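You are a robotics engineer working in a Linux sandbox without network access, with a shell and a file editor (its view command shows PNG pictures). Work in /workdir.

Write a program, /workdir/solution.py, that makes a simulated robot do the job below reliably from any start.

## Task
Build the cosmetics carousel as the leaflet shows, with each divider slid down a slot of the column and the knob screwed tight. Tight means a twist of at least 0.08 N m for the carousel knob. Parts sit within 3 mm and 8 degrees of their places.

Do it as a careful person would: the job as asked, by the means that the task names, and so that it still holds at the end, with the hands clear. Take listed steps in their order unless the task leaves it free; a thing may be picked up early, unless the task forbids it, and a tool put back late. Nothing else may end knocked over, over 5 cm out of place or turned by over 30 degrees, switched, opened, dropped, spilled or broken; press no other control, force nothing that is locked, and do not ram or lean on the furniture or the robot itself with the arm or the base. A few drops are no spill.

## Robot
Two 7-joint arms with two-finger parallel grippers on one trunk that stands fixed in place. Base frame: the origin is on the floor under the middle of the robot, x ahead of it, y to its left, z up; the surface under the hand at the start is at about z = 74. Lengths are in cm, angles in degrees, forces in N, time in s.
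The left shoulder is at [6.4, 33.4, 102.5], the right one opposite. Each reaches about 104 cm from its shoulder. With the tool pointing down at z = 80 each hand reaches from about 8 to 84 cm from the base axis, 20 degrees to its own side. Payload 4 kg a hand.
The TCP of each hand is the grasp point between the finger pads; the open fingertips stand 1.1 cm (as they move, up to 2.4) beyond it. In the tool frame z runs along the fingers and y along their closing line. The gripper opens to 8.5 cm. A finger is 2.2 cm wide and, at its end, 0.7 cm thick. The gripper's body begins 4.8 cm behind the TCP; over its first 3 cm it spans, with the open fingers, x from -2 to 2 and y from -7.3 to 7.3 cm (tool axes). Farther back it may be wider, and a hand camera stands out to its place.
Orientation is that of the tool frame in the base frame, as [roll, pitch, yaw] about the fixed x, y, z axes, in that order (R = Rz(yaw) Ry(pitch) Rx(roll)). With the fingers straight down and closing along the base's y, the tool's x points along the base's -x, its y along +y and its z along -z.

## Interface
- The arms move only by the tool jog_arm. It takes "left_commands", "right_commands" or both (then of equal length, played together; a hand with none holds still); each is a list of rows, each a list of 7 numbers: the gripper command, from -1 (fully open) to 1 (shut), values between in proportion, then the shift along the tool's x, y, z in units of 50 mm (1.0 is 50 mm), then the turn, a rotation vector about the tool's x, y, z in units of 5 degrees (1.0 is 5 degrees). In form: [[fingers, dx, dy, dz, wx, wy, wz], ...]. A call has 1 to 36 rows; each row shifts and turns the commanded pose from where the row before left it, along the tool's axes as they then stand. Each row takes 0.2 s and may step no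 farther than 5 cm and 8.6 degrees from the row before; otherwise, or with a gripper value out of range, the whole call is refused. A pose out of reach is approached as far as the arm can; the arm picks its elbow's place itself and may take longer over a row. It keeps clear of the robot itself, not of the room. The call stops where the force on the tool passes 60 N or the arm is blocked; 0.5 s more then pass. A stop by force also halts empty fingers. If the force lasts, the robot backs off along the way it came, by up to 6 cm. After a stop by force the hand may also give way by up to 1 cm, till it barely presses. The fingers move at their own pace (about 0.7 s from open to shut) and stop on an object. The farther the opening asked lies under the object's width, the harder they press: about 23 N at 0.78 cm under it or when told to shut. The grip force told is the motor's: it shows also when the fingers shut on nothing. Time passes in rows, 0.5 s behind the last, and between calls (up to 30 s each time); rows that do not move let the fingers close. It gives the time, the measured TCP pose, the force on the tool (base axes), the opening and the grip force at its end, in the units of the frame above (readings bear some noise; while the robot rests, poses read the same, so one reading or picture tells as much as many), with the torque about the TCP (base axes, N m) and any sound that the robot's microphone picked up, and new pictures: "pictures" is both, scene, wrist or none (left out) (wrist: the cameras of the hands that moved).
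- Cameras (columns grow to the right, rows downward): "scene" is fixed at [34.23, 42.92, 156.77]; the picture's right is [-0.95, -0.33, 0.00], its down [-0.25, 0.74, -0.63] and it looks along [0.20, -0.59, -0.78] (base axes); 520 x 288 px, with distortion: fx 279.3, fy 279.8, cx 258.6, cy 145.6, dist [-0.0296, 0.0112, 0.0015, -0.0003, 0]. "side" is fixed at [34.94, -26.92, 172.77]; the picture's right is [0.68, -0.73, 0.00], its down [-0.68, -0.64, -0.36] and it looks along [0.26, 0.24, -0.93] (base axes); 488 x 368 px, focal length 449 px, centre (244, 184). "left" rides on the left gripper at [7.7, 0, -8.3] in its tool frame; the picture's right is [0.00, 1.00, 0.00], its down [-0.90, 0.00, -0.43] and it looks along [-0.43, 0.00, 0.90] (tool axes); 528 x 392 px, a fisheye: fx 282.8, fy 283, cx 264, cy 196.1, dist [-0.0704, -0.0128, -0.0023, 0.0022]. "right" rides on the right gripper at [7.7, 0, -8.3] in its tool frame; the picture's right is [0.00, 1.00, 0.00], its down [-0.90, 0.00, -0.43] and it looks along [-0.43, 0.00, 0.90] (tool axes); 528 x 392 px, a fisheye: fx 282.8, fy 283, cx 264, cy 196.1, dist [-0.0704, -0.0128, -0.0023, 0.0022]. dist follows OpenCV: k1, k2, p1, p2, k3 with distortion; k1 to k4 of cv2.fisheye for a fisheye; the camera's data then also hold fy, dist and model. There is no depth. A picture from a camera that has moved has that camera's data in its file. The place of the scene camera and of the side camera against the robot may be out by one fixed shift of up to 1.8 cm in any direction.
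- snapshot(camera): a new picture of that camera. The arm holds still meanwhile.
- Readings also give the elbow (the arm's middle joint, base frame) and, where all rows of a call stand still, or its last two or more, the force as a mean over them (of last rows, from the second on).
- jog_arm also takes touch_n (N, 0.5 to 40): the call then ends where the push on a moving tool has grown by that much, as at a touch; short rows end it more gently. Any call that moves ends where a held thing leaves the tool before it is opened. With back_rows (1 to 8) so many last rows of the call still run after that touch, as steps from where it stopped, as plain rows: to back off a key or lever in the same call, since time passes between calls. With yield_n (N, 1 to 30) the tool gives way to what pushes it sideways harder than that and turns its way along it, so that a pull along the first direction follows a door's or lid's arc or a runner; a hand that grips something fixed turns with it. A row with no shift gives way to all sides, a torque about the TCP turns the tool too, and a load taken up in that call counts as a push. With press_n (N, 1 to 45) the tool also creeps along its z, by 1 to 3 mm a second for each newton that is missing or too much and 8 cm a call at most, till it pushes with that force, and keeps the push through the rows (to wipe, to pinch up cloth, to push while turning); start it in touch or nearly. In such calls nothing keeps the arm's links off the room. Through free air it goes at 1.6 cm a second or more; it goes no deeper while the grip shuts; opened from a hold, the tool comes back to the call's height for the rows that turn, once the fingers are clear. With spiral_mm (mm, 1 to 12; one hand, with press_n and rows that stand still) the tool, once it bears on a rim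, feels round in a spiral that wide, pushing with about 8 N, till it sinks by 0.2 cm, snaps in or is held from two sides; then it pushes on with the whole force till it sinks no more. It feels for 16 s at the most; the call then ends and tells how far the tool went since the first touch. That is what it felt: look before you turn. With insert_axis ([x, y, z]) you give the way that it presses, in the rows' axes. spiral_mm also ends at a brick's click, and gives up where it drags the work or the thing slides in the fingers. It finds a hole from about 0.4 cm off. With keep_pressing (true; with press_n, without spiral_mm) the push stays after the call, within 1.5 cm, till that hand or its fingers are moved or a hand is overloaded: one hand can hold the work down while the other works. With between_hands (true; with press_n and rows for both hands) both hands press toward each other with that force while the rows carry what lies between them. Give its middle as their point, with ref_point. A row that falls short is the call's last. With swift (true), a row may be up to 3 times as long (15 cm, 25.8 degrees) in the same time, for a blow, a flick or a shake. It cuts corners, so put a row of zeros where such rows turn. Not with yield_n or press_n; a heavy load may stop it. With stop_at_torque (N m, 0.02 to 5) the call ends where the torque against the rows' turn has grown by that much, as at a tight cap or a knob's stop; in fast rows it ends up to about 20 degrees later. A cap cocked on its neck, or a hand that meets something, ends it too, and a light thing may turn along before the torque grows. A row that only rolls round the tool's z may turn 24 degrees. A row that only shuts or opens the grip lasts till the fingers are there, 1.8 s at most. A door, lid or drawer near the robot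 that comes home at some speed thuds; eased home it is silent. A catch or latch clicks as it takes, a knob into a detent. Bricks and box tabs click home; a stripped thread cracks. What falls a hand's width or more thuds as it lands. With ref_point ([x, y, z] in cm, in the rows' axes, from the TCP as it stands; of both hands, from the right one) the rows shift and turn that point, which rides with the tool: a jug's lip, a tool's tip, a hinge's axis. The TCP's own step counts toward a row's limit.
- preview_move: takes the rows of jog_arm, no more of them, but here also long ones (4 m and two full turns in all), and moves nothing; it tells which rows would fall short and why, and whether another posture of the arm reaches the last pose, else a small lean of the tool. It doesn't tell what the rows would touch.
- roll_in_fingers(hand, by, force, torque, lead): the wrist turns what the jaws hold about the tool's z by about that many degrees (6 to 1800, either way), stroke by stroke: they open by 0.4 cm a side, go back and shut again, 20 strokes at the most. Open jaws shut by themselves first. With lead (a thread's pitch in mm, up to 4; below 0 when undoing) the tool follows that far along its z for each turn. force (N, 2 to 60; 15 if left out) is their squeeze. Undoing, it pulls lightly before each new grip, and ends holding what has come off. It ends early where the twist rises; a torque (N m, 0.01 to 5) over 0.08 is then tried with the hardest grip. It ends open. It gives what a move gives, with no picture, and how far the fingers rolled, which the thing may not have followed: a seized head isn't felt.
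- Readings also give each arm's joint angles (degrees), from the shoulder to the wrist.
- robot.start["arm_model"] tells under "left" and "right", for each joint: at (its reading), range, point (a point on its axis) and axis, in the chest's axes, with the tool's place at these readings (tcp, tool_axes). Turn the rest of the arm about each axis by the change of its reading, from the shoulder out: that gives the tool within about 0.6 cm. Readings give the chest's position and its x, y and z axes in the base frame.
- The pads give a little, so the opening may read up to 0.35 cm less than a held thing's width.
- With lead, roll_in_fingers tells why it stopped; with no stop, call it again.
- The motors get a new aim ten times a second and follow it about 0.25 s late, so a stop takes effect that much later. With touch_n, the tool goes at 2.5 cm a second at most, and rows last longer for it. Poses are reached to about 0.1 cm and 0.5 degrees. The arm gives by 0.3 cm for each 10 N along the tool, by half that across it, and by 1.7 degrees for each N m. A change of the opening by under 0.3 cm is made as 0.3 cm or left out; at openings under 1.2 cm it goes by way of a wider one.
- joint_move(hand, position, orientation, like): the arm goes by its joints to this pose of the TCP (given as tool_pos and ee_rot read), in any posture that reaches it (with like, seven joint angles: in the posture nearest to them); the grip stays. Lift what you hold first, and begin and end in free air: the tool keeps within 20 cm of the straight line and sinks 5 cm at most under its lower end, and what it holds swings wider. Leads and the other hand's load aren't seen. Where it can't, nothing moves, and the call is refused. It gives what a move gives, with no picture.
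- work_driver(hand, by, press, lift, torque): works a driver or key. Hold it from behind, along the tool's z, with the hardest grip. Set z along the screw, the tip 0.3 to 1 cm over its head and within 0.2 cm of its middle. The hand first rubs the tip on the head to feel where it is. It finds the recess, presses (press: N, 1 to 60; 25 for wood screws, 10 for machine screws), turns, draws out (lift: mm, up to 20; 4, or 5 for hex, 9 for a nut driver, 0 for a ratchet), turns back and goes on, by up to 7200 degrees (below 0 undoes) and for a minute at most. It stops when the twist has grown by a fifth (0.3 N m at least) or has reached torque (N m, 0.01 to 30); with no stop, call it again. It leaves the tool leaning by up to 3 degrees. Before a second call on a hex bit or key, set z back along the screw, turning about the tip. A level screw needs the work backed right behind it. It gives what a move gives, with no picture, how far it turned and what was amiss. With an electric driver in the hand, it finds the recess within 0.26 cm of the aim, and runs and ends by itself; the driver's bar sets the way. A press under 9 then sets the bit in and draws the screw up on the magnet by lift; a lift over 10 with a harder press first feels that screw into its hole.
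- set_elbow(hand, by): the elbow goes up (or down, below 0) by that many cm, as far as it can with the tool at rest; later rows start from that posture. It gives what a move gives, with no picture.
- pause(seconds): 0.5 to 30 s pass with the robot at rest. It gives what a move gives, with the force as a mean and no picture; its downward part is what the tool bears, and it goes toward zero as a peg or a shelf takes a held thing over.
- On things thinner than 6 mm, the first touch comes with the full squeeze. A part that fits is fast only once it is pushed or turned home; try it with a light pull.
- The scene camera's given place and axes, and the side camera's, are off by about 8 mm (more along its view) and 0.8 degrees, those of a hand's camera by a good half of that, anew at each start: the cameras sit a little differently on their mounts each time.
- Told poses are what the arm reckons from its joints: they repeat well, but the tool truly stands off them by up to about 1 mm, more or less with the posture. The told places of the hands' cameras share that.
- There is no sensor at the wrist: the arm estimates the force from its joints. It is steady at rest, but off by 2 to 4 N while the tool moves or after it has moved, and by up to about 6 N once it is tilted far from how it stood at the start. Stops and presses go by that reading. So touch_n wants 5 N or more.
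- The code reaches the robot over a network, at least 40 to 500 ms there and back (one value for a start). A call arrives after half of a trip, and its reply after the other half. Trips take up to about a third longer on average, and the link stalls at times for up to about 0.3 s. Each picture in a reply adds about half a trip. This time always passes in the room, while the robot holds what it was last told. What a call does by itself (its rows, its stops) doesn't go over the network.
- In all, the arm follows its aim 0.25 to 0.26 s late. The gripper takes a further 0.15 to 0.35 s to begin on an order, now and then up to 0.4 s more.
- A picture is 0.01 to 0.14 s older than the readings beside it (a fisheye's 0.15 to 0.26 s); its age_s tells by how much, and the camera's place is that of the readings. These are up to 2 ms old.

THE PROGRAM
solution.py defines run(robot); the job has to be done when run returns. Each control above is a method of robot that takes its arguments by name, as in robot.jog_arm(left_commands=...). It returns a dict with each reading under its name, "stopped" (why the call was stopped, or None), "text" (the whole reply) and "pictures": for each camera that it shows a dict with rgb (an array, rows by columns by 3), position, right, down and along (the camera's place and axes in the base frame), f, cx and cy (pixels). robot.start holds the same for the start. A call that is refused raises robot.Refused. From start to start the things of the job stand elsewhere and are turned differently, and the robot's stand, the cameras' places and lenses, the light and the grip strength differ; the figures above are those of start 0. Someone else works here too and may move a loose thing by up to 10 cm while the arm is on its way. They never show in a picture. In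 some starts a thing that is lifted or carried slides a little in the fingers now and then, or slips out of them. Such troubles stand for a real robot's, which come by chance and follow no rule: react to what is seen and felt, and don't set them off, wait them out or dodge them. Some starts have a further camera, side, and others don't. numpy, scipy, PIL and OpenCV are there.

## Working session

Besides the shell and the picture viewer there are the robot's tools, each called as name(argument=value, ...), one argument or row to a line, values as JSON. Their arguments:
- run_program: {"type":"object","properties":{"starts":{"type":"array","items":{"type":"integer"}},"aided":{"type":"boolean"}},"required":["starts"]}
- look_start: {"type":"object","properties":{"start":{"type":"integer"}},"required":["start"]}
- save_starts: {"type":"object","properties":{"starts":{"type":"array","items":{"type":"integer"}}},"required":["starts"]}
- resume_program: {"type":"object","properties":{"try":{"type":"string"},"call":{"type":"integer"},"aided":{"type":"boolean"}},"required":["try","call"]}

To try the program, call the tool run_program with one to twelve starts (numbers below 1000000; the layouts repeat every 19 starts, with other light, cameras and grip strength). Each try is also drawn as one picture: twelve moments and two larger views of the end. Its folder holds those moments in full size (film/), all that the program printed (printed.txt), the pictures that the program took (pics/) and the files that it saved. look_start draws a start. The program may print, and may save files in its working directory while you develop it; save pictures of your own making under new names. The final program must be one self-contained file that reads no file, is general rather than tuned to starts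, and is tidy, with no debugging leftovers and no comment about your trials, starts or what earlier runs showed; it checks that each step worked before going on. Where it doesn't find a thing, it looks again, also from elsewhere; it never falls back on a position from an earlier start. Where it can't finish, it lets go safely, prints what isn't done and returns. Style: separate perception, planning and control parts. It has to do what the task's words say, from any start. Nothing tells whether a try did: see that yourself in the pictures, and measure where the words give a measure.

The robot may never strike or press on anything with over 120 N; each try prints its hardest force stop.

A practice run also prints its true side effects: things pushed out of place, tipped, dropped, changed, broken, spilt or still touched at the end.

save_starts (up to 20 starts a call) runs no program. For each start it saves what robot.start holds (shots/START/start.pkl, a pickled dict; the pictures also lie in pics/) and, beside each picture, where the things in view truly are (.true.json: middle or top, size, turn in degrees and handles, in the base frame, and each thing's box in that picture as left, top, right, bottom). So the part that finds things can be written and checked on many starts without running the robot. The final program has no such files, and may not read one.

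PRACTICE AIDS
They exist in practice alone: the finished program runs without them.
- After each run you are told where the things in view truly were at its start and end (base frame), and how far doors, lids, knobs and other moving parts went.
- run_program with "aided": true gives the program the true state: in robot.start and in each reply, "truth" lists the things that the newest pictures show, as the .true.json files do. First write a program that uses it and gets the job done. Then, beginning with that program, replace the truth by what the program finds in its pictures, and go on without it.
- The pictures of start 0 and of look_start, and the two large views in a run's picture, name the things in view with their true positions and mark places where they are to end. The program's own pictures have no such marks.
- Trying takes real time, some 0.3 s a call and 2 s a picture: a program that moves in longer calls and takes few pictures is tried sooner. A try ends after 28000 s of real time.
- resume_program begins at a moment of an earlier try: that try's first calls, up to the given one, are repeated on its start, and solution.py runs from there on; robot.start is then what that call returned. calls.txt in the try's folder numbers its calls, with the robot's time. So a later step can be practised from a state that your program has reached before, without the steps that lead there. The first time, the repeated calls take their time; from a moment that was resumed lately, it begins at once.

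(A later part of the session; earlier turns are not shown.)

```bash
cd /workdir; cat src/30_reach.py src/32_plan.py
```

```text
# ==================================================================================================
# Planning
# ==================================================================================================


class Reach:
    """What one arm can do, reckoned with its elbow up."""

    def __init__(self, side, start):
        joints = np.array(start["arm_model"][side]["point"], float)
        chest = pose(start["chest position"], np.array(start["chest axes"], float).T)
        self.shoulder = apply(chest, joints[1])
        self.upper, self.fore = (np.linalg.norm(joints[i + 2] - joints[i]) for i in (1, 3))

    def to_wrist(self, tool):
        return tool[..., :3, 3] - TOOL_LENGTH * tool[..., :3, 2] - self.shoulder

    def azimuth(self, tool):
        return bearing_of(self.to_wrist(tool))

    def posture(self, tool):
        """For tool poses: the reach that is left, and the wrist's bend and twist in degrees."""
        way = self.to_wrist(tool)
        length = np.linalg.norm(way, axis=-1)
        cosine = (self.fore ** 2 + length ** 2 - self.upper ** 2) / (2 * self.fore * length)
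        slope = np.arcsin(way[..., 2] / length) - np.arccos(np.clip(cosine, -1, 1))
        forearm = unit(way * [1, 1, 0]) * np.cos(slope)[..., None] + UP * np.sin(slope)[..., None]
        x, y, z = (np.sum(forearm * tool[..., :3, axis], -1) for axis in range(3))
        return self.upper + self.fore - length, np.degrees(np.arccos(z)), np.degrees(np.arctan2(y, x))

    def strain(self, tool):
        """A cost for tool poses that grows toward the arm's limits and is infinite beyond them."""
        spare, bend, twist = self.posture(tool)
        cost = (np.maximum(5 - spare, 0) ** 2 / 4 + np.maximum(bend - 90, 0) ** 2 / 100
                + np.maximum(30 - bend, 0) ** 2 / 100 + (twist / 130) ** 4)
        within = (spare > 1.0) & (spare < 45) & (bend < 110) & (np.abs(twist) < 158)
        return np.where(within, cost, np.inf)

    def sweep(self, start, azimuth, waypoints, step, turn_step=8.0):
        """The tool poses, one for each row, that lead through the waypoints, easing at each. The
        hand turns the way that keeps its twist in range; azimuth is that of the start, unwrapped."""
        poses, place, angles = [], start[:3, 3], np.r_[azimuth, facing_angles(start[:3, :3])[1:]]
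        for waypoint in waypoints:
            goal = facing_angles(waypoint[:3, :3])
            near = angles[0] if abs(wrap(goal[0] - angles[0])) < 12 else self.azimuth(waypoint)
            goal[0] = near + wrap(goal[0] - near)
            shift, change = waypoint[:3, 3] - place, goal - angles
            rows = max(np.linalg.norm(shift) / step, (np.hypot(*change[:2]) + abs(change[2])) / turn_step)
            shares = np.ones(int(rows) + (2 if rows > 1 else 1))
            shares[[0, -1]] = 0.5
            for share in np.cumsum(shares) / shares.sum():
                poses.append(pose(place + share * shift, facing(*(angles + share * change))))
            place, angles = waypoint[:3, 3], goal
        return poses


# How a shape is pinched, in its own frame: the point between the pads, the closing line, the width
# there, the least height of the finger tips, and from how far over its seat it is let go.
Pinch = collections.namedtuple("Pinch", "anchor axis width floor drop")
# Where a part is to go: its possible poses with a cost for each, how far above them it sets out,
# and whether that is its seat in the carousel.
Goal = collections.namedtuple("Goal", "places costs rise final")
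# A grip: the arm, its tool pose, the part's pose in the tool frame, the pinch and the goal it serves.
Plan = collections.namedtuple("Plan", "arm tool hold pinch goal")

X, Y = np.eye(3)[:2]
FLIP = pose(rotation=turn([180, 0, 0]))
PINCHES = {
    FOOT: [Pinch((0, 0, 5.2), Y, 0.8, -9, 0.0)],
    BEARING: [Pinch((0, 0, 0), Y, 5.0, -0.55, 0.3)],
    LARGE_DISH: [Pinch((8.25, 0, 0), sign * X, 0.3, -0.5, 0.15) for sign in (1, -1)],
    COLUMN: [Pinch((0, 0, 3.2), Y, 3.6, -9, 0.1), Pinch((0, 0, 1.0), Y, 3.6, -9, 0.2)],
    DIVIDER: [Pinch((0.5, 0, 3.15), sign * Y, 0.4, -9, 0.1) for sign in (1, -1)]
    + [Pinch((0, 0, 3.6), sign * X, 6.8, -9, 4.4) for sign in (1, -1)],
    SMALL_DISH: [Pinch((5.0, 0, 0), sign * X, 0.3, -0.17, 0.15) for sign in (1, -1)],
    WASHER: [Pinch((0, 0, 0), Y, 2.6, -0.4, 0.35)],
    KNOB: [Pinch((0, 0, 0.6), Y, 2.8, -9, 0.25)],
}
# The turns that lay a shape on its side, about the line along which it is then pinched.
LYING = {COLUMN: 90 * Y, KNOB: 90 * Y, DIVIDER: 90 * X}
LEANS = (-45, -36, -25, -12, 0, 12, 24, 35, 45, 55, 63)
PAD_HALF = 1.1


def opening_for(pinch):
    return min(pinch.width + 2.2, OPEN)


def equivalents(thing):
    """The poses of a thing that look alike."""
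    if thing.shape.round:
        tipped = spin(bearing_of(thing.axis)) @ turn([0, angle_between(thing.axis, UP), 0])
        return pose(thing.position, tipped) @ SPINS
    spins = SPINS[::6] if thing.shape is COLUMN else SPINS[:1]
    return thing.pose @ np.concatenate([spins, spins @ FLIP])


def alike(a, b, gap=3.0, angle=25.0):
    """Whether tool poses lie near one another."""
    cosine = (np.sum(a[..., :3, :3] * b[:3, :3], (-1, -2)) - 1) / 2
    return (np.linalg.norm(a[..., :3, 3] - b[:3, 3], axis=-1) < gap) & (cosine > np.cos(np.radians(angle)))


def slant(tools):
    """A cost for tool poses that lean, most of all sideways or with the camera low."""
    x, y, z = np.degrees(np.arcsin(np.clip(np.moveaxis(tools[..., 2, :3], -1, 0), -1, 1)))
    return np.where(x > 0, x / 55, x / 30) ** 2 + (y / 12) ** 2 + np.maximum(z + 25, 0) ** 2 / 30


class Planner:
    """Chooses grips, places and ways that the arms can reach and that keep clear of the scene."""

    def __init__(self, scene, arms):
        self.scene, self.arms, self.failed = scene, arms, []

    def room(self, tool, width, held=None, ignore=()):
        """The least gap that the hand, and what it holds, keep to the scene."""
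        points, margins = hand_skin(round(width * 5) / 5)
        gap = (self.scene.distance(apply(tool, points), ignore) - margins).min()
        if held:
            gap = min(gap, self.scene.distance(apply(tool, held.skin()), ignore).min())
        return float(gap)

    def effort(self, arm, tools, rise):
        """The cost of working at tool poses, and up to some height over them."""
        cost = slant(tools) + (arm.reach.strain(tools) + arm.reach.strain(raised(tools, rise))) / 2
        return cost + sum(3.0 * alike(tools, tool) for tool in self.failed)

    def grasps(self, thing):
        """Yields the pinches of a thing, each with a pose of the thing and tool poses that make it."""
        ground = self.scene.floor(thing.position, [thing.name]) + 0.15
        for place, pinch in itertools.product(equivalents(thing), PINCHES[thing.shape]):
            closing, anchor = place[:3, :3] @ pinch.axis, apply(place, np.array(pinch.anchor, float))
            if abs(closing[2]) > 0.6:
                continue
            down = unit(closing[2] * closing - UP)
            upright = np.column_stack([np.cross(closing, down), closing, down])
            floor = max(ground, anchor[2] + pinch.floor - pinch.anchor[2])
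            tools = []
            for lean in LEANS:
                rotation = upright @ turn([0, lean, 0])
                lowest = anchor[2] - np.abs(rotation[2]) @ (PAD_HALF, pinch.width / 2 + 0.72, PAD_HALF)
                focus = anchor + max(floor - lowest, 0) / down[2] * down
                tools.append(pose(focus - (finger_tip(pinch.width) - PAD_HALF) * rotation[:, 2], rotation))
            yield pinch, place, np.array(tools)

    def ends(self, arm, hold, pinch, goal):
        """The tool poses that put a held thing at a goal's places, and their costs."""
        drop = pinch.drop if goal.final else min(pinch.drop, 0.25)
        tools = raised(goal.places @ inverse(hold), drop)
        return tools, self.effort(arm, tools, goal.rise) + goal.costs + drop

    def best_end(self, name, pinch, tools, costs):
        """Index and cost of the cheapest end pose at which the hand has room to hold and to let go."""
        for index in np.argsort(costs)[:12]:
            widths = (pinch.width, opening_for(pinch))
            if costs[index] < np.inf and all(self.room(tools[index], w, ignore=[name]) > -0.1 for w in widths):
                return index, costs[index]
        return None, np.inf

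    def crowding(self, name, tool, pinch):
        """A cost for the lack of room round a grasp; infinite where the hand would touch."""
        opening = opening_for(pinch)
        if self.room(tool, opening) < -0.03 or self.room(tool, pinch.width, ignore=[name]) < -0.03:
            return np.inf
        least = min(self.room(raised(tool, rise), opening) for rise in (0.6, 2.5, 5))
        return 6 * max(0.6 - least, 0) if least > 0 else np.inf

    def transfer(self, thing, goal, limit, earlier=None):
        """The best way to pick a thing up so that the same grip also sets it at the goal, or None
        if all cost more than the limit. An earlier plan is kept unless another is clearly better."""
        options = []
        for (pinch, place, tools), arm in itertools.product(self.grasps(thing), self.arms):
            costs = 0.5 * self.effort(arm, tools, 6) + 0.005 * level_gap(arm.pose, place)
            if earlier and arm is earlier.arm:
                costs -= alike(tools, earlier.tool)
            for tool, cost in zip(tools[costs < limit], costs[costs < limit]):
                hold = inverse(tool) @ place
                if thing.shape is KNOB and goal.final and angle_between(-hold[:3, 2], UP) > 3:
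                    continue
                ends = self.ends(arm, hold, pinch, goal)
                options.append((cost + ends[1].min(), cost, Plan(arm, tool, hold, pinch, goal), ends))
        best, least = None, limit
        for bound, cost, plan, ends in sorted(options, key=lambda option: option[0]):
            if bound >= least:
                break
            cost += self.crowding(thing.name, plan.tool, plan.pinch)
            if cost < least:
                cost += self.best_end(thing.name, plan.pinch, *ends)[1]
                best, least = (plan, cost) if cost < least else (best, least)
        return best

    def free_spot(self, name, wish, radius):
        """The place on the bare table in front of the board, near the wished one, with room round it."""
        front = self.scene.things["board"].position[0] - BOARD.half[0]
        spots = grid(np.arange(front - 18, front - 3, 1.5), spread(42, 1.5), [self.scene.table])
        costs = 0.1 * np.linalg.norm(spots[:, :2] - wish, axis=1)
        for thing in self.scene.others(name):
            gaps = thing.distance(spots + min(thing.position[2] - self.scene.table, 3) * UP)
            costs += np.maximum(radius - 5 * (thing.shape is BOARD) - gaps, 0) ** 2 / 8
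        for offset in (np.zeros(3), *(0.5 * radius * heading(angle) for angle in range(0, 360, 60))):
            costs += 1 - self.scene.bare(spots + offset)
        return spots[costs.argmin()]

    def free_places(self, name, height):
        """Poses of any heading over the free table: in the middle for the foot, else to either side."""
        shape = PARTS[name][0]
        wishes = [((46, 0), 15)] if shape is FOOT else [((54, y), shape.half[0] + 10) for y in (-24, 24)]
        return np.concatenate([pose(self.free_spot(name, *wish) + height * UP) @ SPINS for wish in wishes])

    def detour(self, name, places):
        """A cost for carrying a part far, the farther the more."""
        thing = self.scene.things.get(name)
        return 0.01 * np.linalg.norm(places[:, :3, 3] - thing.position, axis=1) if thing else 0.0

    def standing(self, name):
        """The goal of setting a part upright on the free table."""
        places = self.free_places(name, PARTS[name][0].half[2])
        return Goal(places, self.detour(name, places), 4.0, False)

    def lying(self, name):
        """The goal of laying a part on the free table, turned so that it can be stood up from there."""
        shape = PARTS[name][0]
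        tipped = [pose(rotation=turn(sign * LYING[shape])) for sign in (1, -1)]
        spots = self.free_places(name, np.abs(tipped[0][2, :3]) @ shape.half)
        places, costs = np.concatenate([spots @ tip for tip in tipped]), []
        for place in places:
            ways = bearing_of(-place[:3, 2]) + np.array([0] if shape is KNOB else [0, 180])
            tools = np.array([pose(place[:3, 3] + 2 * UP, facing(way + back, lean))
                              for way in ways for back, lean in ((0, 55), (180, -36))])
            efforts = np.min([self.effort(arm, tools, 6) for arm in self.arms], axis=0)
            costs.append(min([20.0] + [effort for tool, effort in zip(tools, efforts)
                                       if effort < 20 and self.room(tool, 5, ignore=[name]) > 0]))
        return Goal(places, np.array(costs) + self.detour(name, places), 4.0, False)

    def seated(self, name):
        """The goal of setting a part in its seat, from over the rod's tip or the column's top."""
        shape, height = PARTS[name]
        entry = PARTS["column"][1] + COLUMN.half[2] if shape is DIVIDER else 2 * FOOT.half[2]
        return Goal(self.scene.seats(name), 0.0, entry - height + shape.half[2], True)

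    def next_move(self, name, earlier=None, regrips=0):
        """Plans a part's way to its seat; if no grip serves well for that, to a better rest. The
        more often the part was set down already, the more awkward a grip is accepted."""
        thing = self.scene.things[name]
        goals = [self.seated] * (name != "foot") + [self.standing] * (name not in DIVIDERS)
        goals = [functools.lru_cache(goal) for goal in goals + [self.lying] * (thing.shape in LYING)]
        usual = 6 + 3 * regrips + 5 * (name in DIVIDERS)
        for limit, goal in itertools.product((usual, usual + 5, 40), goals):
            plan = self.transfer(thing, goal(name), limit, earlier)
            if plan:
                return plan
        return None

    def peeks(self, arm, tool):
        """Two tool poses over a given one from which to look at what lies under the hand."""
        inward = unit((arm.reach.shoulder - tool[:3, 3]) * [1, 1, 0])
        across = unit(tool[:3, 1] * [1, 1, 0]) * (1 if tool[:3, 1] @ inward > 0 else -1)
        for rise, shift in ((11, 5 * across), (11, -5 * across), (11, 4 * across + 4 * inward), (8, 4 * inward)):
            high = shifted(raised(tool, rise), shift)
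            if arm.reach.strain(high) < 8 and self.room(high, arm.opening) > 1:
                return [high, raised(tool, 5)]
        return [raised(tool, 7), raised(tool, 4.5)]

    def overlook(self, point):
        """An arm and a tool pose that show the table round a point from above, or None."""
        tools = np.array([pose([*(point - back * heading(azimuth))[:2], self.scene.table + height], facing(azimuth, lean))
                          for azimuth in range(-90, 91, 30) for height in (21, 26)
                          for lean, back in ((0, 0), (20, 6), (35, 13))])
        costs = [(cost, index, arm) for arm in self.arms for index, cost in enumerate(self.effort(arm, tools, 0))]
        for cost, index, arm in sorted(costs, key=lambda entry: entry[0]):
            if cost < 10 and self.room(tools[index], OPEN) > 2:
                return arm, tools[index]
        return None

    def sights(self, arm, tool, points):
        """Two tool poses, level with a given one, from which the camera sees points past the hand
        and its load, from different sides; the one nearer to the given pose comes last."""
        view = arm.camera.foresee(tool, arm.width).holding(arm.held)
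        shifts = grid(spread(15, 1.5), spread(15, 1.5), [0])
        seeming = (points - shifts[:, None]).reshape(-1, 3)
        seen = view.in_frame(view.project(seeming), 30) & ~view.behind_hand(seeming, 0.4)
        rays = points.mean(0) - shifts - view.eye
        tools = shifted(np.tile(tool, (len(shifts), 1, 1)), shifts)
        costs = (30 * (1 - seen.reshape(len(shifts), -1).mean(1)) + np.linalg.norm(rays, axis=1)
                 + 0.5 * np.linalg.norm(shifts, axis=1) + arm.reach.strain(tools))
        chosen = []
        for index in np.argsort(costs)[:200]:
            apart = all(angle_between(rays[index], rays[other]) > 22 for other in chosen)
            if len(chosen) < 2 and apart and self.room(tools[index], arm.width, arm.held) > 0.5:
                chosen.append(index)
        return list(tools[chosen[::-1]]) or [tool]

    def ways(self, arm, goal):
        """Yields lists of waypoints to a tool pose: straight, then over ever greater heights."""
        def pulled_in(tool):
            inward = unit((arm.reach.shoulder - tool[:3, 3]) * [1, 1, 0])
            choices = [shifted(tool, pull * inward) for pull in (0, 3, 6, 10, 15, -5)]
            return next((choice for choice in choices if arm.reach.strain(choice) < 4), tool)

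        yield [goal]
        start = arm.pose
        for rise in (0, 2, 4, 7, 10, 14, 18, 23):
            height = max(start[2, 3], goal[2, 3]) + rise
            first, last = (pulled_in(at_height(end, height)) for end in (start, goal))
            yield [first, last, goal]
            upright = [pulled_in(pose(end[:3, 3], facing(facing_angles(end[:3, :3])[0]))) for end in (first, last)]
            yield [first, *upright, last, goal]
            middle = (first[:3, 3] + last[:3, 3]) / 2 - arm.reach.shoulder
            easy = pose(arm.reach.shoulder + 48 * unit(middle * [1, 1, 0]), facing(bearing_of(middle)))
            yield [first, at_height(easy, height), last, goal]

    def route(self, arm, goal):
        """Waypoints to a tool pose, in reach and clear of the scene, or None."""
        width = arm.width if arm.held else max(arm.width, arm.opening)
        ends = [(end, self.room(end, width, arm.held)) for end in (arm.pose, goal)]
        best, least = None, 1.5
        for way in self.ways(arm, goal):
            way = [b for a, b in zip([arm.pose, *way], way) if b is goal or not alike(a, b, 0.3, 1)]
            tools = np.array(arm.sweep(way, 2.0, 6.0))
            if np.isinf(arm.reach.strain(tools[2:])).any():
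                continue
            lack = 0.0
            for tool in tools:
                wanted = min(2.0, *(gap + 0.15 * level_gap(tool, end) for end, gap in ends))
                gap = self.room(tool, width, arm.held)
                lack = max(lack, (wanted - gap) * (1 if gap > 0.3 else 5))
                if lack >= least:
                    break
            if lack < 0.15:
                return way
            best, least = (way, lack) if lack < least else (best, least)
        return best
```

```bash
cd /workdir; cat src/40_control.py src/50_job.py
```

```text
# ==================================================================================================
# Control
# ==================================================================================================


TOUCH = 7.0
THREAD_PITCH = 1.25


class Trouble(Exception):
    """A step didn't go as planned; it may be tried again."""


class OutOfReach(Trouble):
    """An arm couldn't take up a pose."""


class BadGrip(Trouble):
    """A part is held in a way that doesn't serve."""


class Link:
    """The robot, and its latest readings."""

    def __init__(self, robot):
        self.robot, self.readings = robot, robot.start

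    def call(self, control, **arguments):
        """Runs a control and returns why it was stopped, or None."""
        try:
            self.readings = getattr(self.robot, control)(**arguments)
        except self.robot.Refused as refusal:
            raise Trouble(f"{control} was refused: {refusal}") from refusal
        return self.readings["stopped"]

    def jog(self, rows, **options):
        """Plays the rows of one or both hands, given by side, in calls of the allowed length."""
        count = max(map(len, rows.values()))
        rows = {side: some + [some[-1][:1] + [0.0] * 6] * (count - len(some)) for side, some in rows.items()}
        for first in range(0, count, 36):
            commands = {f"{side}_commands": some[first:first + 36] for side, some in rows.items()}
            stopped = self.call("jog_arm", **commands, **options)
            if stopped:
                return stopped
        return None


class Arm:
    """One arm with its gripper and its camera."""

    def __init__(self, link, side):
        self.link, self.side = link, side
        self.reach = Reach(side, link.readings)
        self.opening, self.held, self.plan = OPEN, None, None
        self.camera = Camera(link.readings["pictures"][side], self.pose)

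    def reading(self, name):
        return self.link.readings[f"{self.side}_{name}"]

    @property
    def pose(self):
        rotation = Rotation.from_euler("xyz", self.reading("ee_rot"), degrees=True)
        return pose(self.reading("tool_pos"), rotation.as_matrix())

    @property
    def width(self):
        return float(np.clip(self.reading("grip_width"), 0, OPEN))

    @property
    def azimuth(self):
        """The hand's azimuth, unwrapped by the last joint's angle."""
        twist = self.reading("joint angles")[6] * (-1 if self.side == "left" else 1)
        rough = self.reach.azimuth(self.pose) + twist
        return rough + wrap(facing_angles(self.pose[:3, :3])[0] - rough)

    def sweep(self, waypoints, step=4.5, turn_step=8.0):
        return self.reach.sweep(self.pose, self.azimuth, waypoints, step, turn_step)

    def rows(self, poses):
        fingers, rows = 1 - 2 * self.opening / OPEN, []
        for before, after in zip([self.pose, *poses], poses):
            step = inverse(before) @ after
            rows.append([float(v) for v in (fingers, *step[:3, 3] / 5, *turn_vector(step[:3, :3]) / 5)])
        return rows

    def move(self, *waypoints, step=4.5, **options):
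        """Moves through the waypoints and returns why the move was stopped, or None."""
        return self.link.jog({self.side: self.rows(self.sweep(waypoints, step))}, **options)

    def go(self, *waypoints, step=4.5):
        """Moves through free air, and makes sure that the hand has arrived with its load."""
        stopped = self.move(*waypoints, step=step)
        if self.held and not self.grips():
            raise Trouble(f"the {self.held.name} slipped out of the fingers")
        if stopped:
            raise Trouble(f"a move was stopped: {stopped}")
        if not alike(self.pose, waypoints[-1], 0.6, 3):
            raise OutOfReach(f"the {self.side} arm fell short of a pose")

    def lower(self, goal, step=0.5):
        """Goes down to a pose, or until it touches something. Returns the height that is left."""
        for _ in range(4):
            before = self.pose[2, 3]
            stopped = self.move(goal, step=step, touch_n=TOUCH)
            left = self.pose[2, 3] - goal[2, 3]
            if not stopped or left < 0.2 or before - self.pose[2, 3] < 0.15 or self.bears():
                break
        return left

    def bears(self):
        """Whether the hand presses down on something."""
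        return self.reading("force")[2] > TOUCH - 2

    def grip(self, opening):
        self.opening = opening
        self.link.jog({self.side: self.rows([self.pose])})

    def grips(self):
        """Whether the jaws are as far apart as the planned pinch has it."""
        width = self.plan.pinch.width
        return max(width - 0.45, 0.1) < self.width < width + 0.45

    def feel_for_hole(self):
        """Lets what the hand holds feel its way down into a hole that it has just missed."""
        down = [float(part) for part in -self.pose[2, :3]]
        self.link.jog({self.side: self.rows([self.pose] * 3)}, press_n=8, spiral_mm=3, insert_axis=down)

    def roll(self, angle, torque):
        """Turns what the jaws hold along a thread. Returns whether the twist rose to the torque."""
        stopped = self.link.call("roll_in_fingers", hand=self.side, by=angle, force=15, torque=torque,
                                 lead=float(np.copysign(THREAD_PITCH, angle)))
        if stopped and "torque" not in stopped:
            raise Trouble(f"the turning was stopped: {stopped}")
        return bool(stopped)

    def picture(self):
        return self.link.robot.snapshot(camera=self.side)["pictures"][self.side]

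    def look(self):
        return self.camera.view(self.picture(), self.width)


# ==================================================================================================
# The job
# ==================================================================================================

ATTEMPTS = 12
TIGHT = 0.15


class Builder:
    """Builds the carousel part by part, looking before and after each step."""

    def __init__(self, robot):
        self.link = Link(robot)
        self.arms = [Arm(self.link, side) for side in ("left", "right")]
        self.scene = Scene()
        self.planner = Planner(self.scene, self.arms)
        self.last_seen, self.regrips = {}, collections.Counter()

    # ---------------------------------------------------------------------------------- looking

    def picture_pair(self, x, y, apart, z, lean):
        """Brings the open hands to either side of a place, and returns a picture of each."""
        tools = [pose([x, y + sign * apart, z], facing(0, lean)) for sign in (1, -1)]
        self.link.jog({arm.side: arm.rows(arm.sweep([tool])) for arm, tool in zip(self.arms, tools)})
        return [arm.picture() for arm in self.arms]

    def calibrated_views(self, pairs):
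        views = []
        for arm, pictures in zip(self.arms, zip(*pairs)):
            arm.camera.find_mount(pictures)
            arm.camera.find_grey(pictures[:2])
            views += [arm.camera.view(picture, OPEN) for picture in pictures]
        return views

    def survey(self):
        """Finds the board from near the robot, then everything else from over the board."""
        pairs, height = [[arm.camera.sample for arm in self.arms]], self.scene.table + 27
        for x, apart, lean in ((42, 22, 20), (45, 12, 35), (45, 30, 35)):
            pairs.append(self.picture_pair(x, 0, apart, height, lean))
            if self.scene.find_setting(self.calibrated_views(pairs)):
                break
        else:
            raise Trouble("the parts board isn't to be seen")
        x, y, _ = self.scene.things["board"].position
        pairs.append(self.picture_pair(x - 3, y, 29, height - 1, 22))
        pairs.append(self.picture_pair(x, y, 12, height + 1, 28))
        views = self.calibrated_views(pairs)
        self.scene.find_setting(views)
        self.scene.find_parts(PARTS, views)

    def overview(self, points):
        """Views from over each of the points."""
        views = []
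        for arm, tool in filter(None, map(self.planner.overlook, points)):
            self.employ(arm)
            arm.opening = OPEN
            views.append(self.look_from(arm, tool))
        return views

    def hunt(self, name):
        """Looks for a missing part round where it was last seen, then all over the table."""
        if name in self.last_seen:
            middle = self.last_seen.pop(name)
            views = self.overview([middle + offset for offset in ((0, 9, 0), (-10, 0, 0), (0, -9, 0))])
            if views and self.scene.search(name, self.scene.volume(views, middle, (24, 24), 0.6)):
                return
        board = self.scene.things["board"].position
        self.scene.find_parts([name], self.overview(board + grid((-22, 0), (-32, -11, 11, 32), [0])))
        if name not in self.scene.things:
            raise Trouble(f"the {name} isn't to be found")

    def look_from(self, arm, tool):
        self.travel(arm, tool)
        return arm.look()

    def refind(self, name, views):
        self.last_seen[name] = self.scene.things[name].position
        if not self.scene.refind(name, views):
            raise Trouble(f"the {name} isn't where it was")
        return self.scene.things[name]

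    def check_hold(self, arm, views):
        """Sees how the part sits in the hand, and returns how far it is from where it was thought."""
        before = arm.held
        held, support = find_in_hand(before, views)
        if support > LIKELY:
            arm.held = held
        return float(np.linalg.norm(arm.held.position - before.position))

    # ----------------------------------------------------------------------------------- moving

    def travel(self, arm, tool):
        try:
            way = self.planner.route(arm, tool)
            if way is None:
                raise OutOfReach(f"there is no free way for the {arm.side} arm")
            arm.go(*way)
        except OutOfReach:
            self.planner.failed.append(tool)
            raise

    def park(self, arm):
        place = pose([32, np.copysign(48, arm.reach.shoulder[1]), self.scene.table + 28], facing(0))
        if level_gap(arm.pose, place) > 3:
            self.travel(arm, place)

    def employ(self, arm):
        """Takes the other arm out of this one's way."""
        self.park(self.arms[arm is self.arms[0]])

    def fetch(self, name):
        """Looks closely at a part, picks it up, and returns the arm that holds it."""
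        plan, seen = None, False
        for _ in range(5):
            earlier, plan = plan, self.planner.next_move(name, plan, self.regrips[name])
            if plan is None:
                self.last_seen[name] = self.scene.things.pop(name).position
                raise Trouble(f"there is no room or reach to grip the {name}")
            arm = plan.arm
            if seen and arm is earlier.arm and alike(plan.tool, earlier.tool):
                break
            self.employ(arm)
            arm.opening = opening_for(plan.pinch)
            seen = self.refind(name, [self.look_from(arm, tool) for tool in self.planner.peeks(arm, plan.tool)])
        else:
            raise Trouble(f"the {name} isn't seen the same way twice")
        arm.plan, arm.opening = plan, opening_for(plan.pinch)
        arm.go(raised(plan.tool, 4), raised(plan.tool, 2), step=2)
        if arm.lower(plan.tool) > 0.35:
            raise Trouble(f"the fingers met something on their way to the {name}")
        arm.grip(0)
        if not arm.grips():
            raise Trouble(f"the fingers missed the {name}")
        arm.held = self.scene.things.pop(name).moved(plan.hold)
        arm.go(raised(plan.tool, 1.5 if name == "foot" else 3.5), step=1.5)
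        return arm

    def choose_end(self, arm, goal):
        """Which of a goal's places to take the held part to, and the tool pose there."""
        tools, costs = self.planner.ends(arm, arm.held.pose, arm.plan.pinch, goal)
        index, _ = self.planner.best_end(arm.held.name, arm.plan.pinch, tools, costs)
        if index is None:
            raise BadGrip(f"the {arm.held.name} can't be put in place as it is held")
        return index, tools[index]

    def release(self, arm, place):
        """Lets go of the part, lifts the hand off it, and returns views of it."""
        self.scene.things[arm.held.name], arm.held = arm.held.moved(place), None
        tool = arm.pose
        arm.grip(opening_for(arm.plan.pinch))
        high, low = self.planner.peeks(arm, tool)
        arm.go(low, step=2)
        return [arm.look(), self.look_from(arm, high)]

    def set_down(self, arm, goal):
        """Puts the held part on the table."""
        name = arm.held.name
        self.check_hold(arm, [self.look_from(arm, raised(self.choose_end(arm, goal)[1], 2.5))])
        index, end = self.choose_end(arm, goal)
        self.travel(arm, raised(end, 2))
        if arm.lower(end, 0.4) > 0.7:
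            raise Trouble(f"something is in the way of the {name}")
        self.regrips[name] += 1
        self.refind(name, self.release(arm, goal.places[index]))

    def aim(self, arm):
        """Sights the held part and its way in. Returns its seat, the tool pose at which to let
        go, and how far above that the part starts to go in."""
        name, scene = arm.held.name, self.scene
        goal = self.planner.seated(name)
        index, end = self.choose_end(arm, goal)
        rise, top = goal.rise - arm.plan.pinch.drop, raised(scene.things["foot"].pose, FOOT.half[2])
        marks = grid([-1.8, 1.8], [-1.8, 1.8], [-2.0]) if name in DIVIDERS else grid([0], [0], [0, -0.6, -1.2])
        sights = self.planner.sights(arm, raised(end, rise + 1.3 + 2.1 * (name in DIVIDERS)), top[:3, 3] + marks)
        views = [self.look_from(arm, tool) for tool in sights]
        self.check_hold(arm, views)
        views = [view.holding(arm.held) for view in views]
        guide = scene.find_carousel(views)
        if guide is None or level_gap(guide.pose, top) > 1.5:
            raise Trouble("the carousel isn't where it was")
        offset = guide.position - scene.things[guide.name].position
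        if name not in DIVIDERS:
            tip, support = scene.find_rod_tip(views)
            offset = tip - scene.things["foot"].position - FOOT.half[2] * UP if support > LIKELY else offset
        seat = scene.seats(name)[index]
        return seat, shifted(raised(seat, arm.plan.pinch.drop), offset) @ inverse(arm.held.pose), rise

    def enter(self, arm, end, rise):
        """Starts the held part onto the rod or into its slot."""
        name, entry = arm.held.name, raised(end, rise)
        self.travel(arm, raised(entry, 1.0 + 2.1 * (name in DIVIDERS)))
        arm.go(raised(entry, 0.4), step=1)
        depth, needed = (0.9, 0.22) if name == "knob" else (min(rise, 1.2), 0.6)
        left = arm.lower(raised(entry, -depth), 0.25)
        if depth - left < needed and "dish" not in name:
            arm.feel_for_hole()
        if entry[2, 3] - arm.pose[2, 3] < needed or self.check_hold(arm, [arm.look()]) > 0.5:
            raise Trouble(f"the {name} didn't go in")

    def insert(self, arm):
        """Takes the held part to its seat, and sees that it sits there."""
        name = arm.held.name
        seat, end, rise = self.aim(arm)
        self.enter(arm, end, rise)
        if name == "knob":
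            self.tighten(arm, seat)
        elif arm.pose[2, 3] > end[2, 3] + 0.15:
            arm.lower(end)
        thing = self.refind(name, self.release(arm, seat))
        if not agrees(thing.pose, seat, 0.4, 0.35, 6):
            raise Trouble(f"the {name} doesn't sit right")
        self.scene.things[name] = thing.moved(seat)
        self.scene.built.append(name)

    def tighten(self, arm, seat):
        if not any(arm.roll(900, TIGHT) for _ in range(5)):
            raise Trouble("the knob doesn't get tight")

    def advance(self, name):
        """Takes the next step with a part."""
        arm = next((arm for arm in self.arms if arm.held), None)
        if arm is None:
            if name not in self.scene.things:
                self.hunt(name)
            arm = self.fetch(name)
        if arm.plan.goal.final:
            self.insert(arm)
            return
        self.set_down(arm, arm.plan.goal)
        if name == "foot" and self.scene.things[name].axis[2] > 0.99:
            foot = self.scene.things[name]
            foot.pose = at_height(pose(foot.position), self.scene.table + FOOT.half[2])
            self.scene.built.append(name)

    def regain(self, trouble):
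        """After a trouble: notes what has left the hands, and lifts the hands clear."""
        for arm in self.arms:
            if arm.held and not arm.grips():
                self.last_seen[arm.held.name], arm.held = apply(arm.pose, arm.held.position), None
            if arm.held and isinstance(trouble, BadGrip):
                arm.plan = arm.plan._replace(goal=self.planner.standing(arm.held.name))
            if not arm.held and arm.opening == 0:
                arm.grip(opening_for(arm.plan.pinch))
            for _ in range(4):
                if self.planner.room(arm.pose, arm.width, arm.held) > 0.8:
                    break
                arm.move(raised(arm.pose, 3), step=1.5)

    def install(self, name):
        last = None
        for _ in range(ATTEMPTS):
            try:
                self.advance(name)
            except Trouble as trouble:
                last = trouble
                self.regain(trouble)
            if name in self.scene.built:
                return
        raise Trouble(f"gave up on the {name}: {last}")

    def finish(self):
        """Puts down whatever is still held, and takes the hands clear."""
        for arm in self.arms:
            with contextlib.suppress(Trouble):
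                if arm.held:
                    self.set_down(arm, self.planner.standing(arm.held.name))
            with contextlib.suppress(Trouble):
                arm.held = None
                arm.grip(OPEN)
                self.park(arm)


def run(robot):
    builder = Builder(robot)
    try:
        builder.survey()
        for name in PARTS:
            builder.install(name)
    except Trouble as trouble:
        missing = [name for name in PARTS if name not in builder.scene.built]
        print(f"Not done: {', '.join(missing)} ({trouble}).")
    else:
        print("The carousel is built and its knob is tight.")
    builder.finish()
```

```bash
cd /workdir; cat dev/mk.sh dev/rec.py dev/v.sh dev/rl.py dev/t8.py dev/lib.py; ls runs/008_start19; ls pics v | head -30; df -h /workdir | tail -1
```

```text
# usage: mk.sh [python settings]  -> solution.py with recorder
cd /workdir; (cat src/*.py; echo; echo "$1"; cat dev/rec.py; [ -n "$2" ] && cat $2) > solution.py; python3 -c "import ast;ast.parse(open('solution.py').read())" && python3 -m pyflakes solution.py 2>/dev/null | head


# ---- development recorder
import pickle as _pk, time as _tm, traceback as _tb, os as _os
np.set_printoptions(precision=2,suppress=True,linewidth=250)
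_O=open(_os.environ.get('OUT','out.txt'),'w'); _S={'t':0,'n':0,'p':0,'truth':[],'t0':_tm.time()}
def _P(*a): print('%6.1f c%d'%(_S['t'],_S['n']),*a,file=_O,flush=True)
def _fp(T): return '%s %s'%(T[:3,3].round(2),facing_angles(T[:3,:3]).round(1))
def _ft(t): return 'None' if t is None else '%s %s tilt%.1f az%.0f yaw%.1f'%(t.name,t.position.round(2),angle_between(t.axis,UP),bearing_of(t.axis),bearing_of(t.pose[:3,0]))
def _tr(name,near=None):
    k=name.split()[0]; c=[t for t in _S['truth'] if k in t['name'] and 'centre' in t]
    if near is not None: c=sorted(c,key=lambda t:np.linalg.norm(np.array(t['centre'])-near))[:1]
    return ' '.join('TRUE %s y%s t%s'%(t['centre'],t['yaw'],t['tilt']) for t in c)
class _Rob:
    def __init__(s,robot):
        s.r=robot; s.start=robot.start; s.Refused=robot.Refused; s.f=open(_os.environ.get('LOG','log.pkl'),'wb'); _pk.dump(('start',{},dict(robot.start)),s.f)
    def __getattr__(s,name):
        def f(**k):
            try: r=getattr(s.r,name)(**k)
            except s.Refused as e: _P('REFUSED',name,e); _pk.dump((name,k,str(e)),s.f); raise
            _S['n']+=1; _S['t']=r.get('t',_S['t'])
            if name=='snapshot': _S['p']+=1; _S['truth']=r.get('truth',[])
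            _pk.dump((name,k,dict(r)),s.f); s.f.flush()
            if name not in('snapshot','preview_move'):
                h=k.get('hand') or ('left' if 'left_commands' in k else 'right'); o={a:b for a,b in k.items() if 'commands' not in a and a!='hand'}
                _P('  .',name[:4],h[0],len(k.get(h+'_commands',[])),o or '',r[h+'_tool_pos'],'F',r[h+'_force'],'w',r[h+'_grip_width'],'j',np.round(r[h+'_joint angles']).astype(int),(r['stopped'] or '')[:90], ('TEXT '+r['text'][:300].replace('\n',' ')) if 'spiral_mm' in k or name!='jog_arm' else '')
            return r
        return f
def _wrap(obj,name,fmt,pre=None):
    g=obj is None; f=globals()[name] if g else getattr(obj,name)
    def w(*a,**k):
        if pre: _P(pre(*a,**k))
        r=f(*a,**k)
        if fmt: _P(fmt(r,*a,**k))
        return r
    if g: globals()[name]=w
    else: setattr(obj,name,w)
_wrap(None,'identify',lambda r,name,*a:' id %.2f %s %s'%(r[1],_ft(r[0]),_tr(name,r[0].position if r[0] else None)) if _S['p']>6 else ' s %s %.2f'%(name,r[1]))
_wrap(None,'find_in_hand',lambda r,h,v:' hand %.2f %s d%s rot%s world %s %s'%(r[1],r[0].position.round(2),(r[0].position-h.position).round(2),turn_vector(r[0].pose[:3,:3]@h.pose[:3,:3].T).round(1),apply(v[-1].tool,r[0].position).round(2),_tr(h.name,apply(v[-1].tool,r[0].position))))
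_wrap(Scene,'find_rod_tip',lambda r,s,v:' rod %.2f %s stack %s %s'%(r[1],r[0].round(2),s.things['foot'].position.round(2),_tr('foot')))
_wrap(Planner,'next_move',lambda r,s,n,*a:'plan %s %s'%(n,r and '%s %s final=%s'%(r.arm.side,_fp(r.tool),r.goal.final)))
_wrap(Builder,'aim',lambda r,s,a:'aim end %s rise %.2f'%(_fp(r[1]),r[2]))
_wrap(Builder,'regain',None,lambda s,t:'TROUBLE %s'%t)
_wrap(Builder,'hunt',None,lambda s,n:'HUNT %s'%n)
_wrap(Arm,'lower',lambda r,a,g,*x:' lower left %.2f err %s'%(r,(a.pose[:3,3]-g[:3,3]).round(2)))
_wrap(Arm,'look',lambda r,a:' look #%d %s'%(_S['p'],_fp(r.tool)))
class _Stop(Exception): pass
STOP_AFTER=globals().get('STOP_AFTER')
_inst=Builder.install
def _install(s,name):
    _P('=====',name,'real',round(_tm.time()-_S['t0'])); _inst(s,name)
    if name==STOP_AFTER: raise _Stop
Builder.install=_install
_run=run
def run(robot):
    try: _run(_Rob(robot))
    except _Stop: pass
    except Exception: _P('CRASH',_tb.format_exc()); print('CRASH')
    _P('END real',round(_tm.time()-_S['t0']))
# v.sh run from to : condensed log
grep -v '^ *[0-9.]* c[0-9]*  s ' runs/$1/out.txt | sed -n "${2:-1},${3:-80}p" | sed -E 's/ +/ /g; s/\[ /[/g; s/ \]/]/g; s/, /,/g; s/the force on the tool changed by as much as was asked.*/TOUCH/; s/\{.touch_n.: 7.0\}/T/' | cut -c1-${4:-190}
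# read recorder logs
from sv import *
def calls(run):
    f=open(f'/workdir/runs/{run}/log.pkl','rb'); out=[]
    while True:
        try: out.append(pickle.load(f))
        except Exception: return out
def run_views(run):
    C=calls(run); st=C[0][2]; cams={}; V={}; last=st; n=0
    snaps=[(k['camera'],r) for nm,k,r in C if nm=='snapshot']
    for h in('left','right'):
        P=[st['pictures'][h]]+[r['pictures'][h] for c,r in snaps[:6] if c==h]
        c=cams[h]=Camera(P[0],rd_pose(st,h)); c.find_mount(P); c.find_grey(P[:2]); c.pics=P
    for nm,k,r in C[1:]:
        if isinstance(r,str): continue
        if nm=='snapshot':
            n+=1; h=k['camera']; v=V[n]=cams[h].view(r['pictures'][h],float(np.clip(last[h+'_grip_width'],0,8.5))); v.raw=r.get('truth',[]); v.T=truth_things(v.raw); v.side=h; v.last=last; v.pic=r['pictures'][h]; v.cam=cams[h]; v.reply=r
        elif 't' in r: last=r
    return V
def true(v,name): return [t for t in v.T if t.name==name.split()[0]]
from rl import *
ims=[]
for run,idx in(('008_start19',(12,13)),('008_start21',(12,13)),('008_start21',(18,19))):
    V=run_views(run); 
    for i in idx:
        v=V[i]; t=true(v,'bearing')[0]
        if i<14: t.pose[2,3]=75.95
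        ims.append(show(v,apply(t.pose,t.visible_edges(v)[0]),520,r=3.6*v.scale(t.position),gamma=.8,c=v.project(t.position)))
print({k:(x if k not in('pictures','truth','text') else '') for k,x in v.reply.items()},v.pic['age_s'],v.last['t'])
print([(t['name'],t['size'],t['foot_top_z']) for t in V[6].raw+V[5].raw if 'size' in t])
mont(ims,3,'v/a.png',1)
import sys,pickle,glob,json,time,numpy as np,cv2
sys.path.insert(0,'/workdir/dev')
from mont import mont,label
np.set_printoptions(precision=3,suppress=True,linewidth=200)
def load(g,files=None):
    for f in sorted(glob.glob('/workdir/src/*.py')):
        if files is None or any(k in f for k in files): exec(compile(open(f).read(),f,'exec'),g)
def crop(im,cx,cy,r,size=480):
    s=size/(2*r); M=np.array([[s,0,size/2-s*cx],[0,s,size/2-s*cy]]); return cv2.warpAffine(im,M,(size,size),flags=cv2.INTER_CUBIC),M
def show(view,pts,size=460,r=None,c=None,gamma=1.0,txt='',pts2=None):
    uv=view.project(pts) if len(pts) else np.zeros((0,2))
    if c is None: c=(uv.min(0)+uv.max(0))/2 if len(uv) else view.size/2
    if r is None: r=(uv.max(0)-uv.min(0)).max()/2*1.15+6 if len(uv) else 260
    im,M=crop((255*(view.rgb/255.)**gamma).astype(np.uint8),c[0],c[1],r,size)
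    for P,col in ((uv,(0,255,0)),(view.project(pts2) if pts2 is not None and len(pts2) else [],(0,80,255))):
        for p in P: q=M@np.r_[p,1]; cv2.circle(im,(int(q[0]*16),int(q[1]*16)),16,col,-1,cv2.LINE_AA,4)
    return label(im,txt)
calls.txt
film
film.png
log.pkl
out.txt
pics
printed.txt
solution.py
pics:

v:
a.png
b.png
/dev/vda        252G  2.2G   80G   3% /
```

View /workdir/v/a.png

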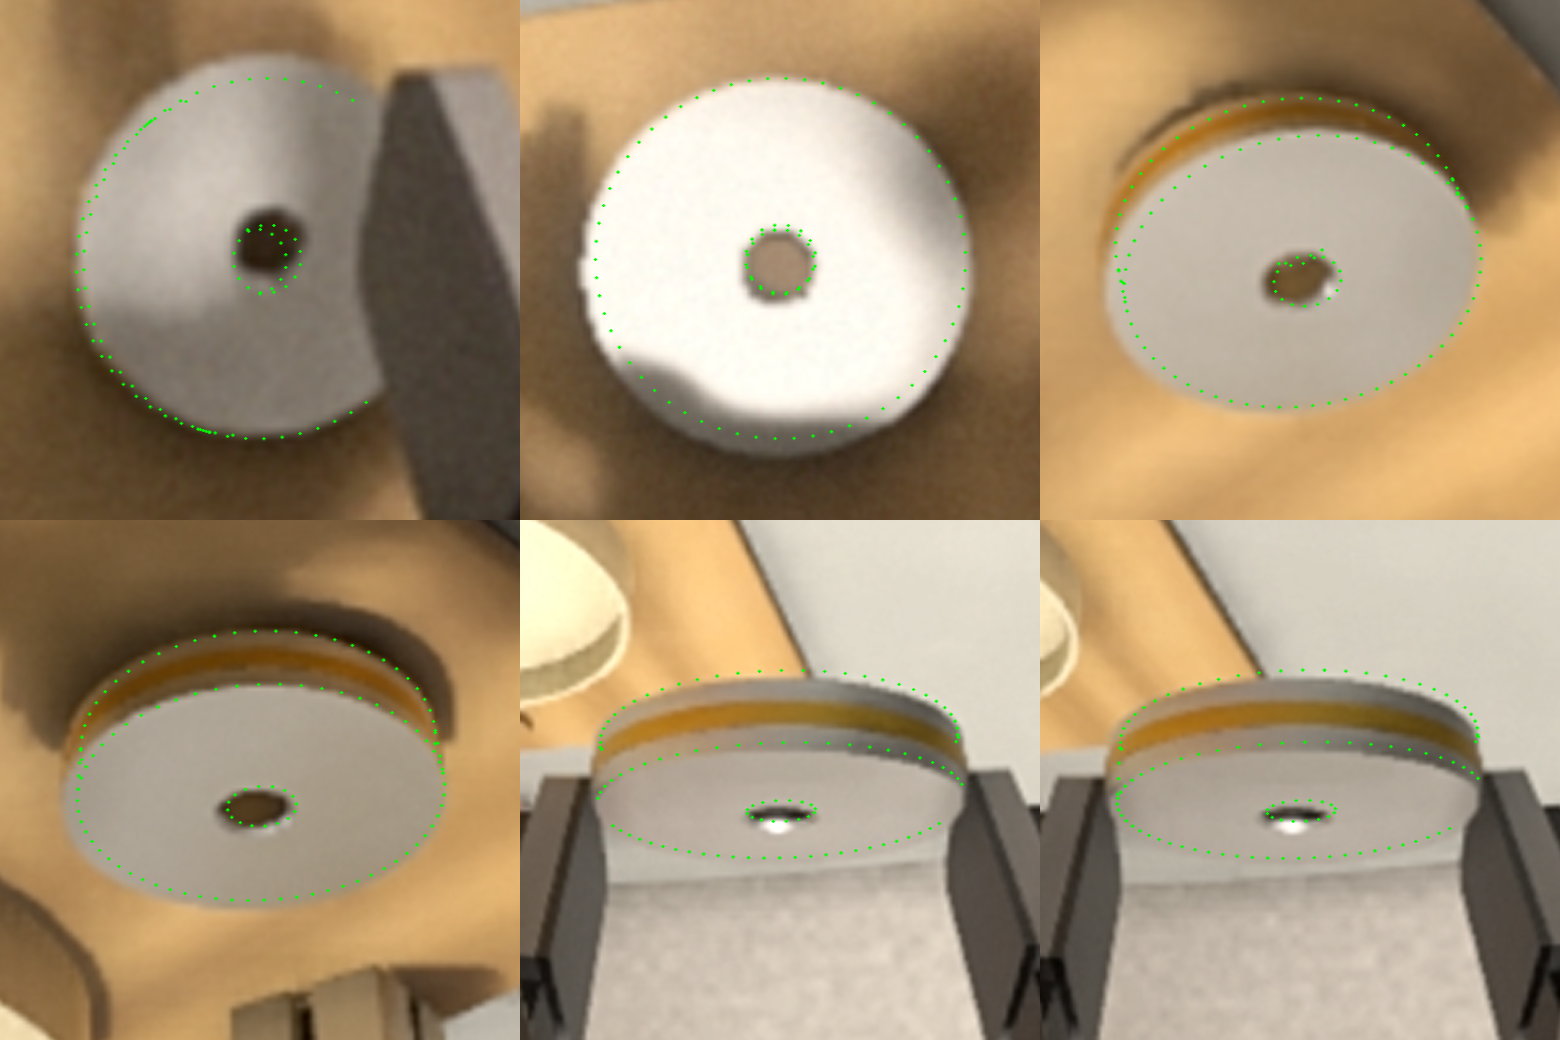

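```bash
cd /workdir; cat dev/sv.py; cat dev/t4.py; cat dev/p2.sh; sed -n 1,200p dev/t3.py; ls shots | head -50
```

```text
# recorded surveys
from lib import *
import os
load(globals(),['00_','10_','12_','20_','22_','24_','26_','28_','30_','32_','34_'])
sys.path.insert(0,'/workdir'); from tools_truth import truth
def rd_pose(r,h): return pose(r[h+'_tool_pos'],Rotation.from_euler('xyz',r[h+'_ee_rot'],degrees=True).as_matrix())
NAMES={'foot':FOOT,'bearing':BEARING,'large':LARGE_DISH,'column':COLUMN,'divider':DIVIDER,'small':SMALL_DISH,'washer':WASHER,'knob':KNOB,'board':BOARD,'leaflet':LEAFLET}
def truth_things(tr):
    out={}
    for t in tr:
        for k,sh in NAMES.items():
            if k in t['name']:
                c=np.array(t['centre'],float); R=spin(t['yaw']+{'divider':180,'board':90,'leaflet':90}.get(k,0))
                if k=='leaflet': R=R@turn([90,0,0])
                elif not t.get('tilt'): c[2]=t['foot_top_z'][0]+sh.half[2]
                if k=='board': c[2]=74.45
                th=Thing(k,sh,pose(c,R)); th.tilt=t.get('tilt',0); out[k,tuple(c.round(0))]=th
    return list(out.values())
def survey_log(n):
    f=sorted(glob.glob(f'/workdir/runs/00[67]_start{n}/log.pkl'))[-1]; L=pickle.load(open(f,'rb')); st=L[0]; cams={}; views=[]
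    for h in('left','right'):
        P=[st['pictures'][h]]+[r['pictures'][h] for r in L[1:] if r['cam']==h]
        c=cams[h]=Camera(P[0],rd_pose(st,h)); c.pics=P; c.find_mount(P[:2]); c.find_grey(P[:2]); views+=[c.view(p,OPEN) for p in P]
    return st,cams,views,truth_things(sum([r['truth'] for r in L],[]))
from sv import *
def old_views(run,h):
    s=int(run.split('start')[1]); st=pickle.load(open(f'shots/{s}/start.pkl','rb')); L=[r for r in pickle.load(open(f'runs/{run}/log.pkl','rb'))]
    c=Camera(st['pictures'][h],rd_pose(st,h)); P=[st['pictures'][h]]+[r['pictures'][h] for r in L if r['cam']==h and r.get('state',{}).get(h+'_grip_width',8.5)>8.4][:3]
    c.find_mount(P); c.find_grey(P[:1]); V={}
    for i,r in enumerate(L):
        if r['cam']==h: v=V[i]=c.view(r['pictures'][h],float(np.clip(r.get('state',{}).get(h+'_grip_width',8.5),0,8.5))); v.T=truth_things(r['truth']); v.tag=r['tag']; v.cam=c; v.pic=r['pictures'][h]
    return V
if __name__=='__main__':
  ims=[]
  for n,i in((29,3),(34,7)):
    st,cams,views,T=survey_log(n); t=[x for x in T if x.name=='leaflet'][0]; v=views[i]; ims.append(show(v,apply(t.pose,t.visible_edges(v)[0]),520,r=170,c=(300,100)))
  for run,h,idx in(('003_start13','right',(3,4,5)),('003_start14','right',(3,4,5)),('005_start7','right',(0,))):
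    V=old_views(run,h); k=[x for v in V.values() for x in v.T if x.name=='knob'][0]; vs=[V[i] for i in idx]
    Vol=Volume(vs,k.position-[4,4,1],k.position+[4,4,3],.4); G=Vol.guesses(KNOB,[74],[],3)
    for g in G:
        t,sc=identify('k',KNOB,[g],vs,[]); print(run,round(sc,2),t and (round(angle_between(t.axis,UP)),t.position-k.position))
    t,sc=identify('k',KNOB,G,vs,[])
    for v in vs: ims.append(show(v,apply(t.pose,t.visible_edges(v)[0]),520,r=2.3*v.scale(t.position),gamma=.7))
  mont(ims,3,'v/a.png',.9)
(python3 $1 "range(19,29)" $2 > /tmp/a1 2>&1 & python3 $1 "range(29,38)" $2 > /tmp/a2 2>&1; wait); cat /tmp/a1 /tmp/a2
from sv import *
def err(t,T):
    c=[x for x in T if x.shape is t.shape]
    if not c: return '?'
    x=min(c,key=lambda x:np.linalg.norm(x.position-t.position)); d=t.position-x.position
    tl=angle_between(t.axis,UP); tl=min(tl,180-tl) if t.shape is COLUMN else tl
    y=0 if t.shape.round or x.tilt else wrap(bearing_of(t.pose[:3,0])-bearing_of(x.pose[:3,0]),90 if t.shape is COLUMN else 360)
    if t.shape is LEAFLET: tl-=90
    bad=np.linalg.norm(d)>(1.5 if t.shape is LEAFLET else .6) or abs(tl-x.tilt)>6 or abs(y)>6
    return ('!!' if bad else '')+f'{np.linalg.norm(d):.2f}'+(f' t{tl:.0f}/{x.tilt} y{y:.0f}' if bad or x.tilt else '')
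SC={}; _id=pursue
def pursue(name,*a): r=_id(name,*a); SC[name]=r; return r
import sv; sv.pursue=pursue
if __name__=='__main__':
  os.makedirs('cache',exist_ok=True)
  for n in eval(sys.argv[1]):
    st,cams,views,T=survey_log(n); t0=time.time(); out=[]
    S=Scene(); S.find_setting(views); S.find_parts(PARTS,views)
    for name,(t,sc) in SC.items():
        if not t or '!!' in err(t,T) or (sc<.34 and name!='leaflet'): out.append(f"{name[:3]} {sc:.2f} {err(t,T) if t else '!!none'}")
    print(n,round(time.time()-t0),'footz %.2f'%(S.things['foot'].position[2]-81.9),' | '.join(out),flush=True)
    pickle.dump(({k:t.pose for k,t in S.things.items()},S.scenery[1].__dict__),open(f'cache/{n}.pkl','wb'))
0
1
10
11
12
13
14
15
16
17
18
2
3
4
5
6
7
8
9
```

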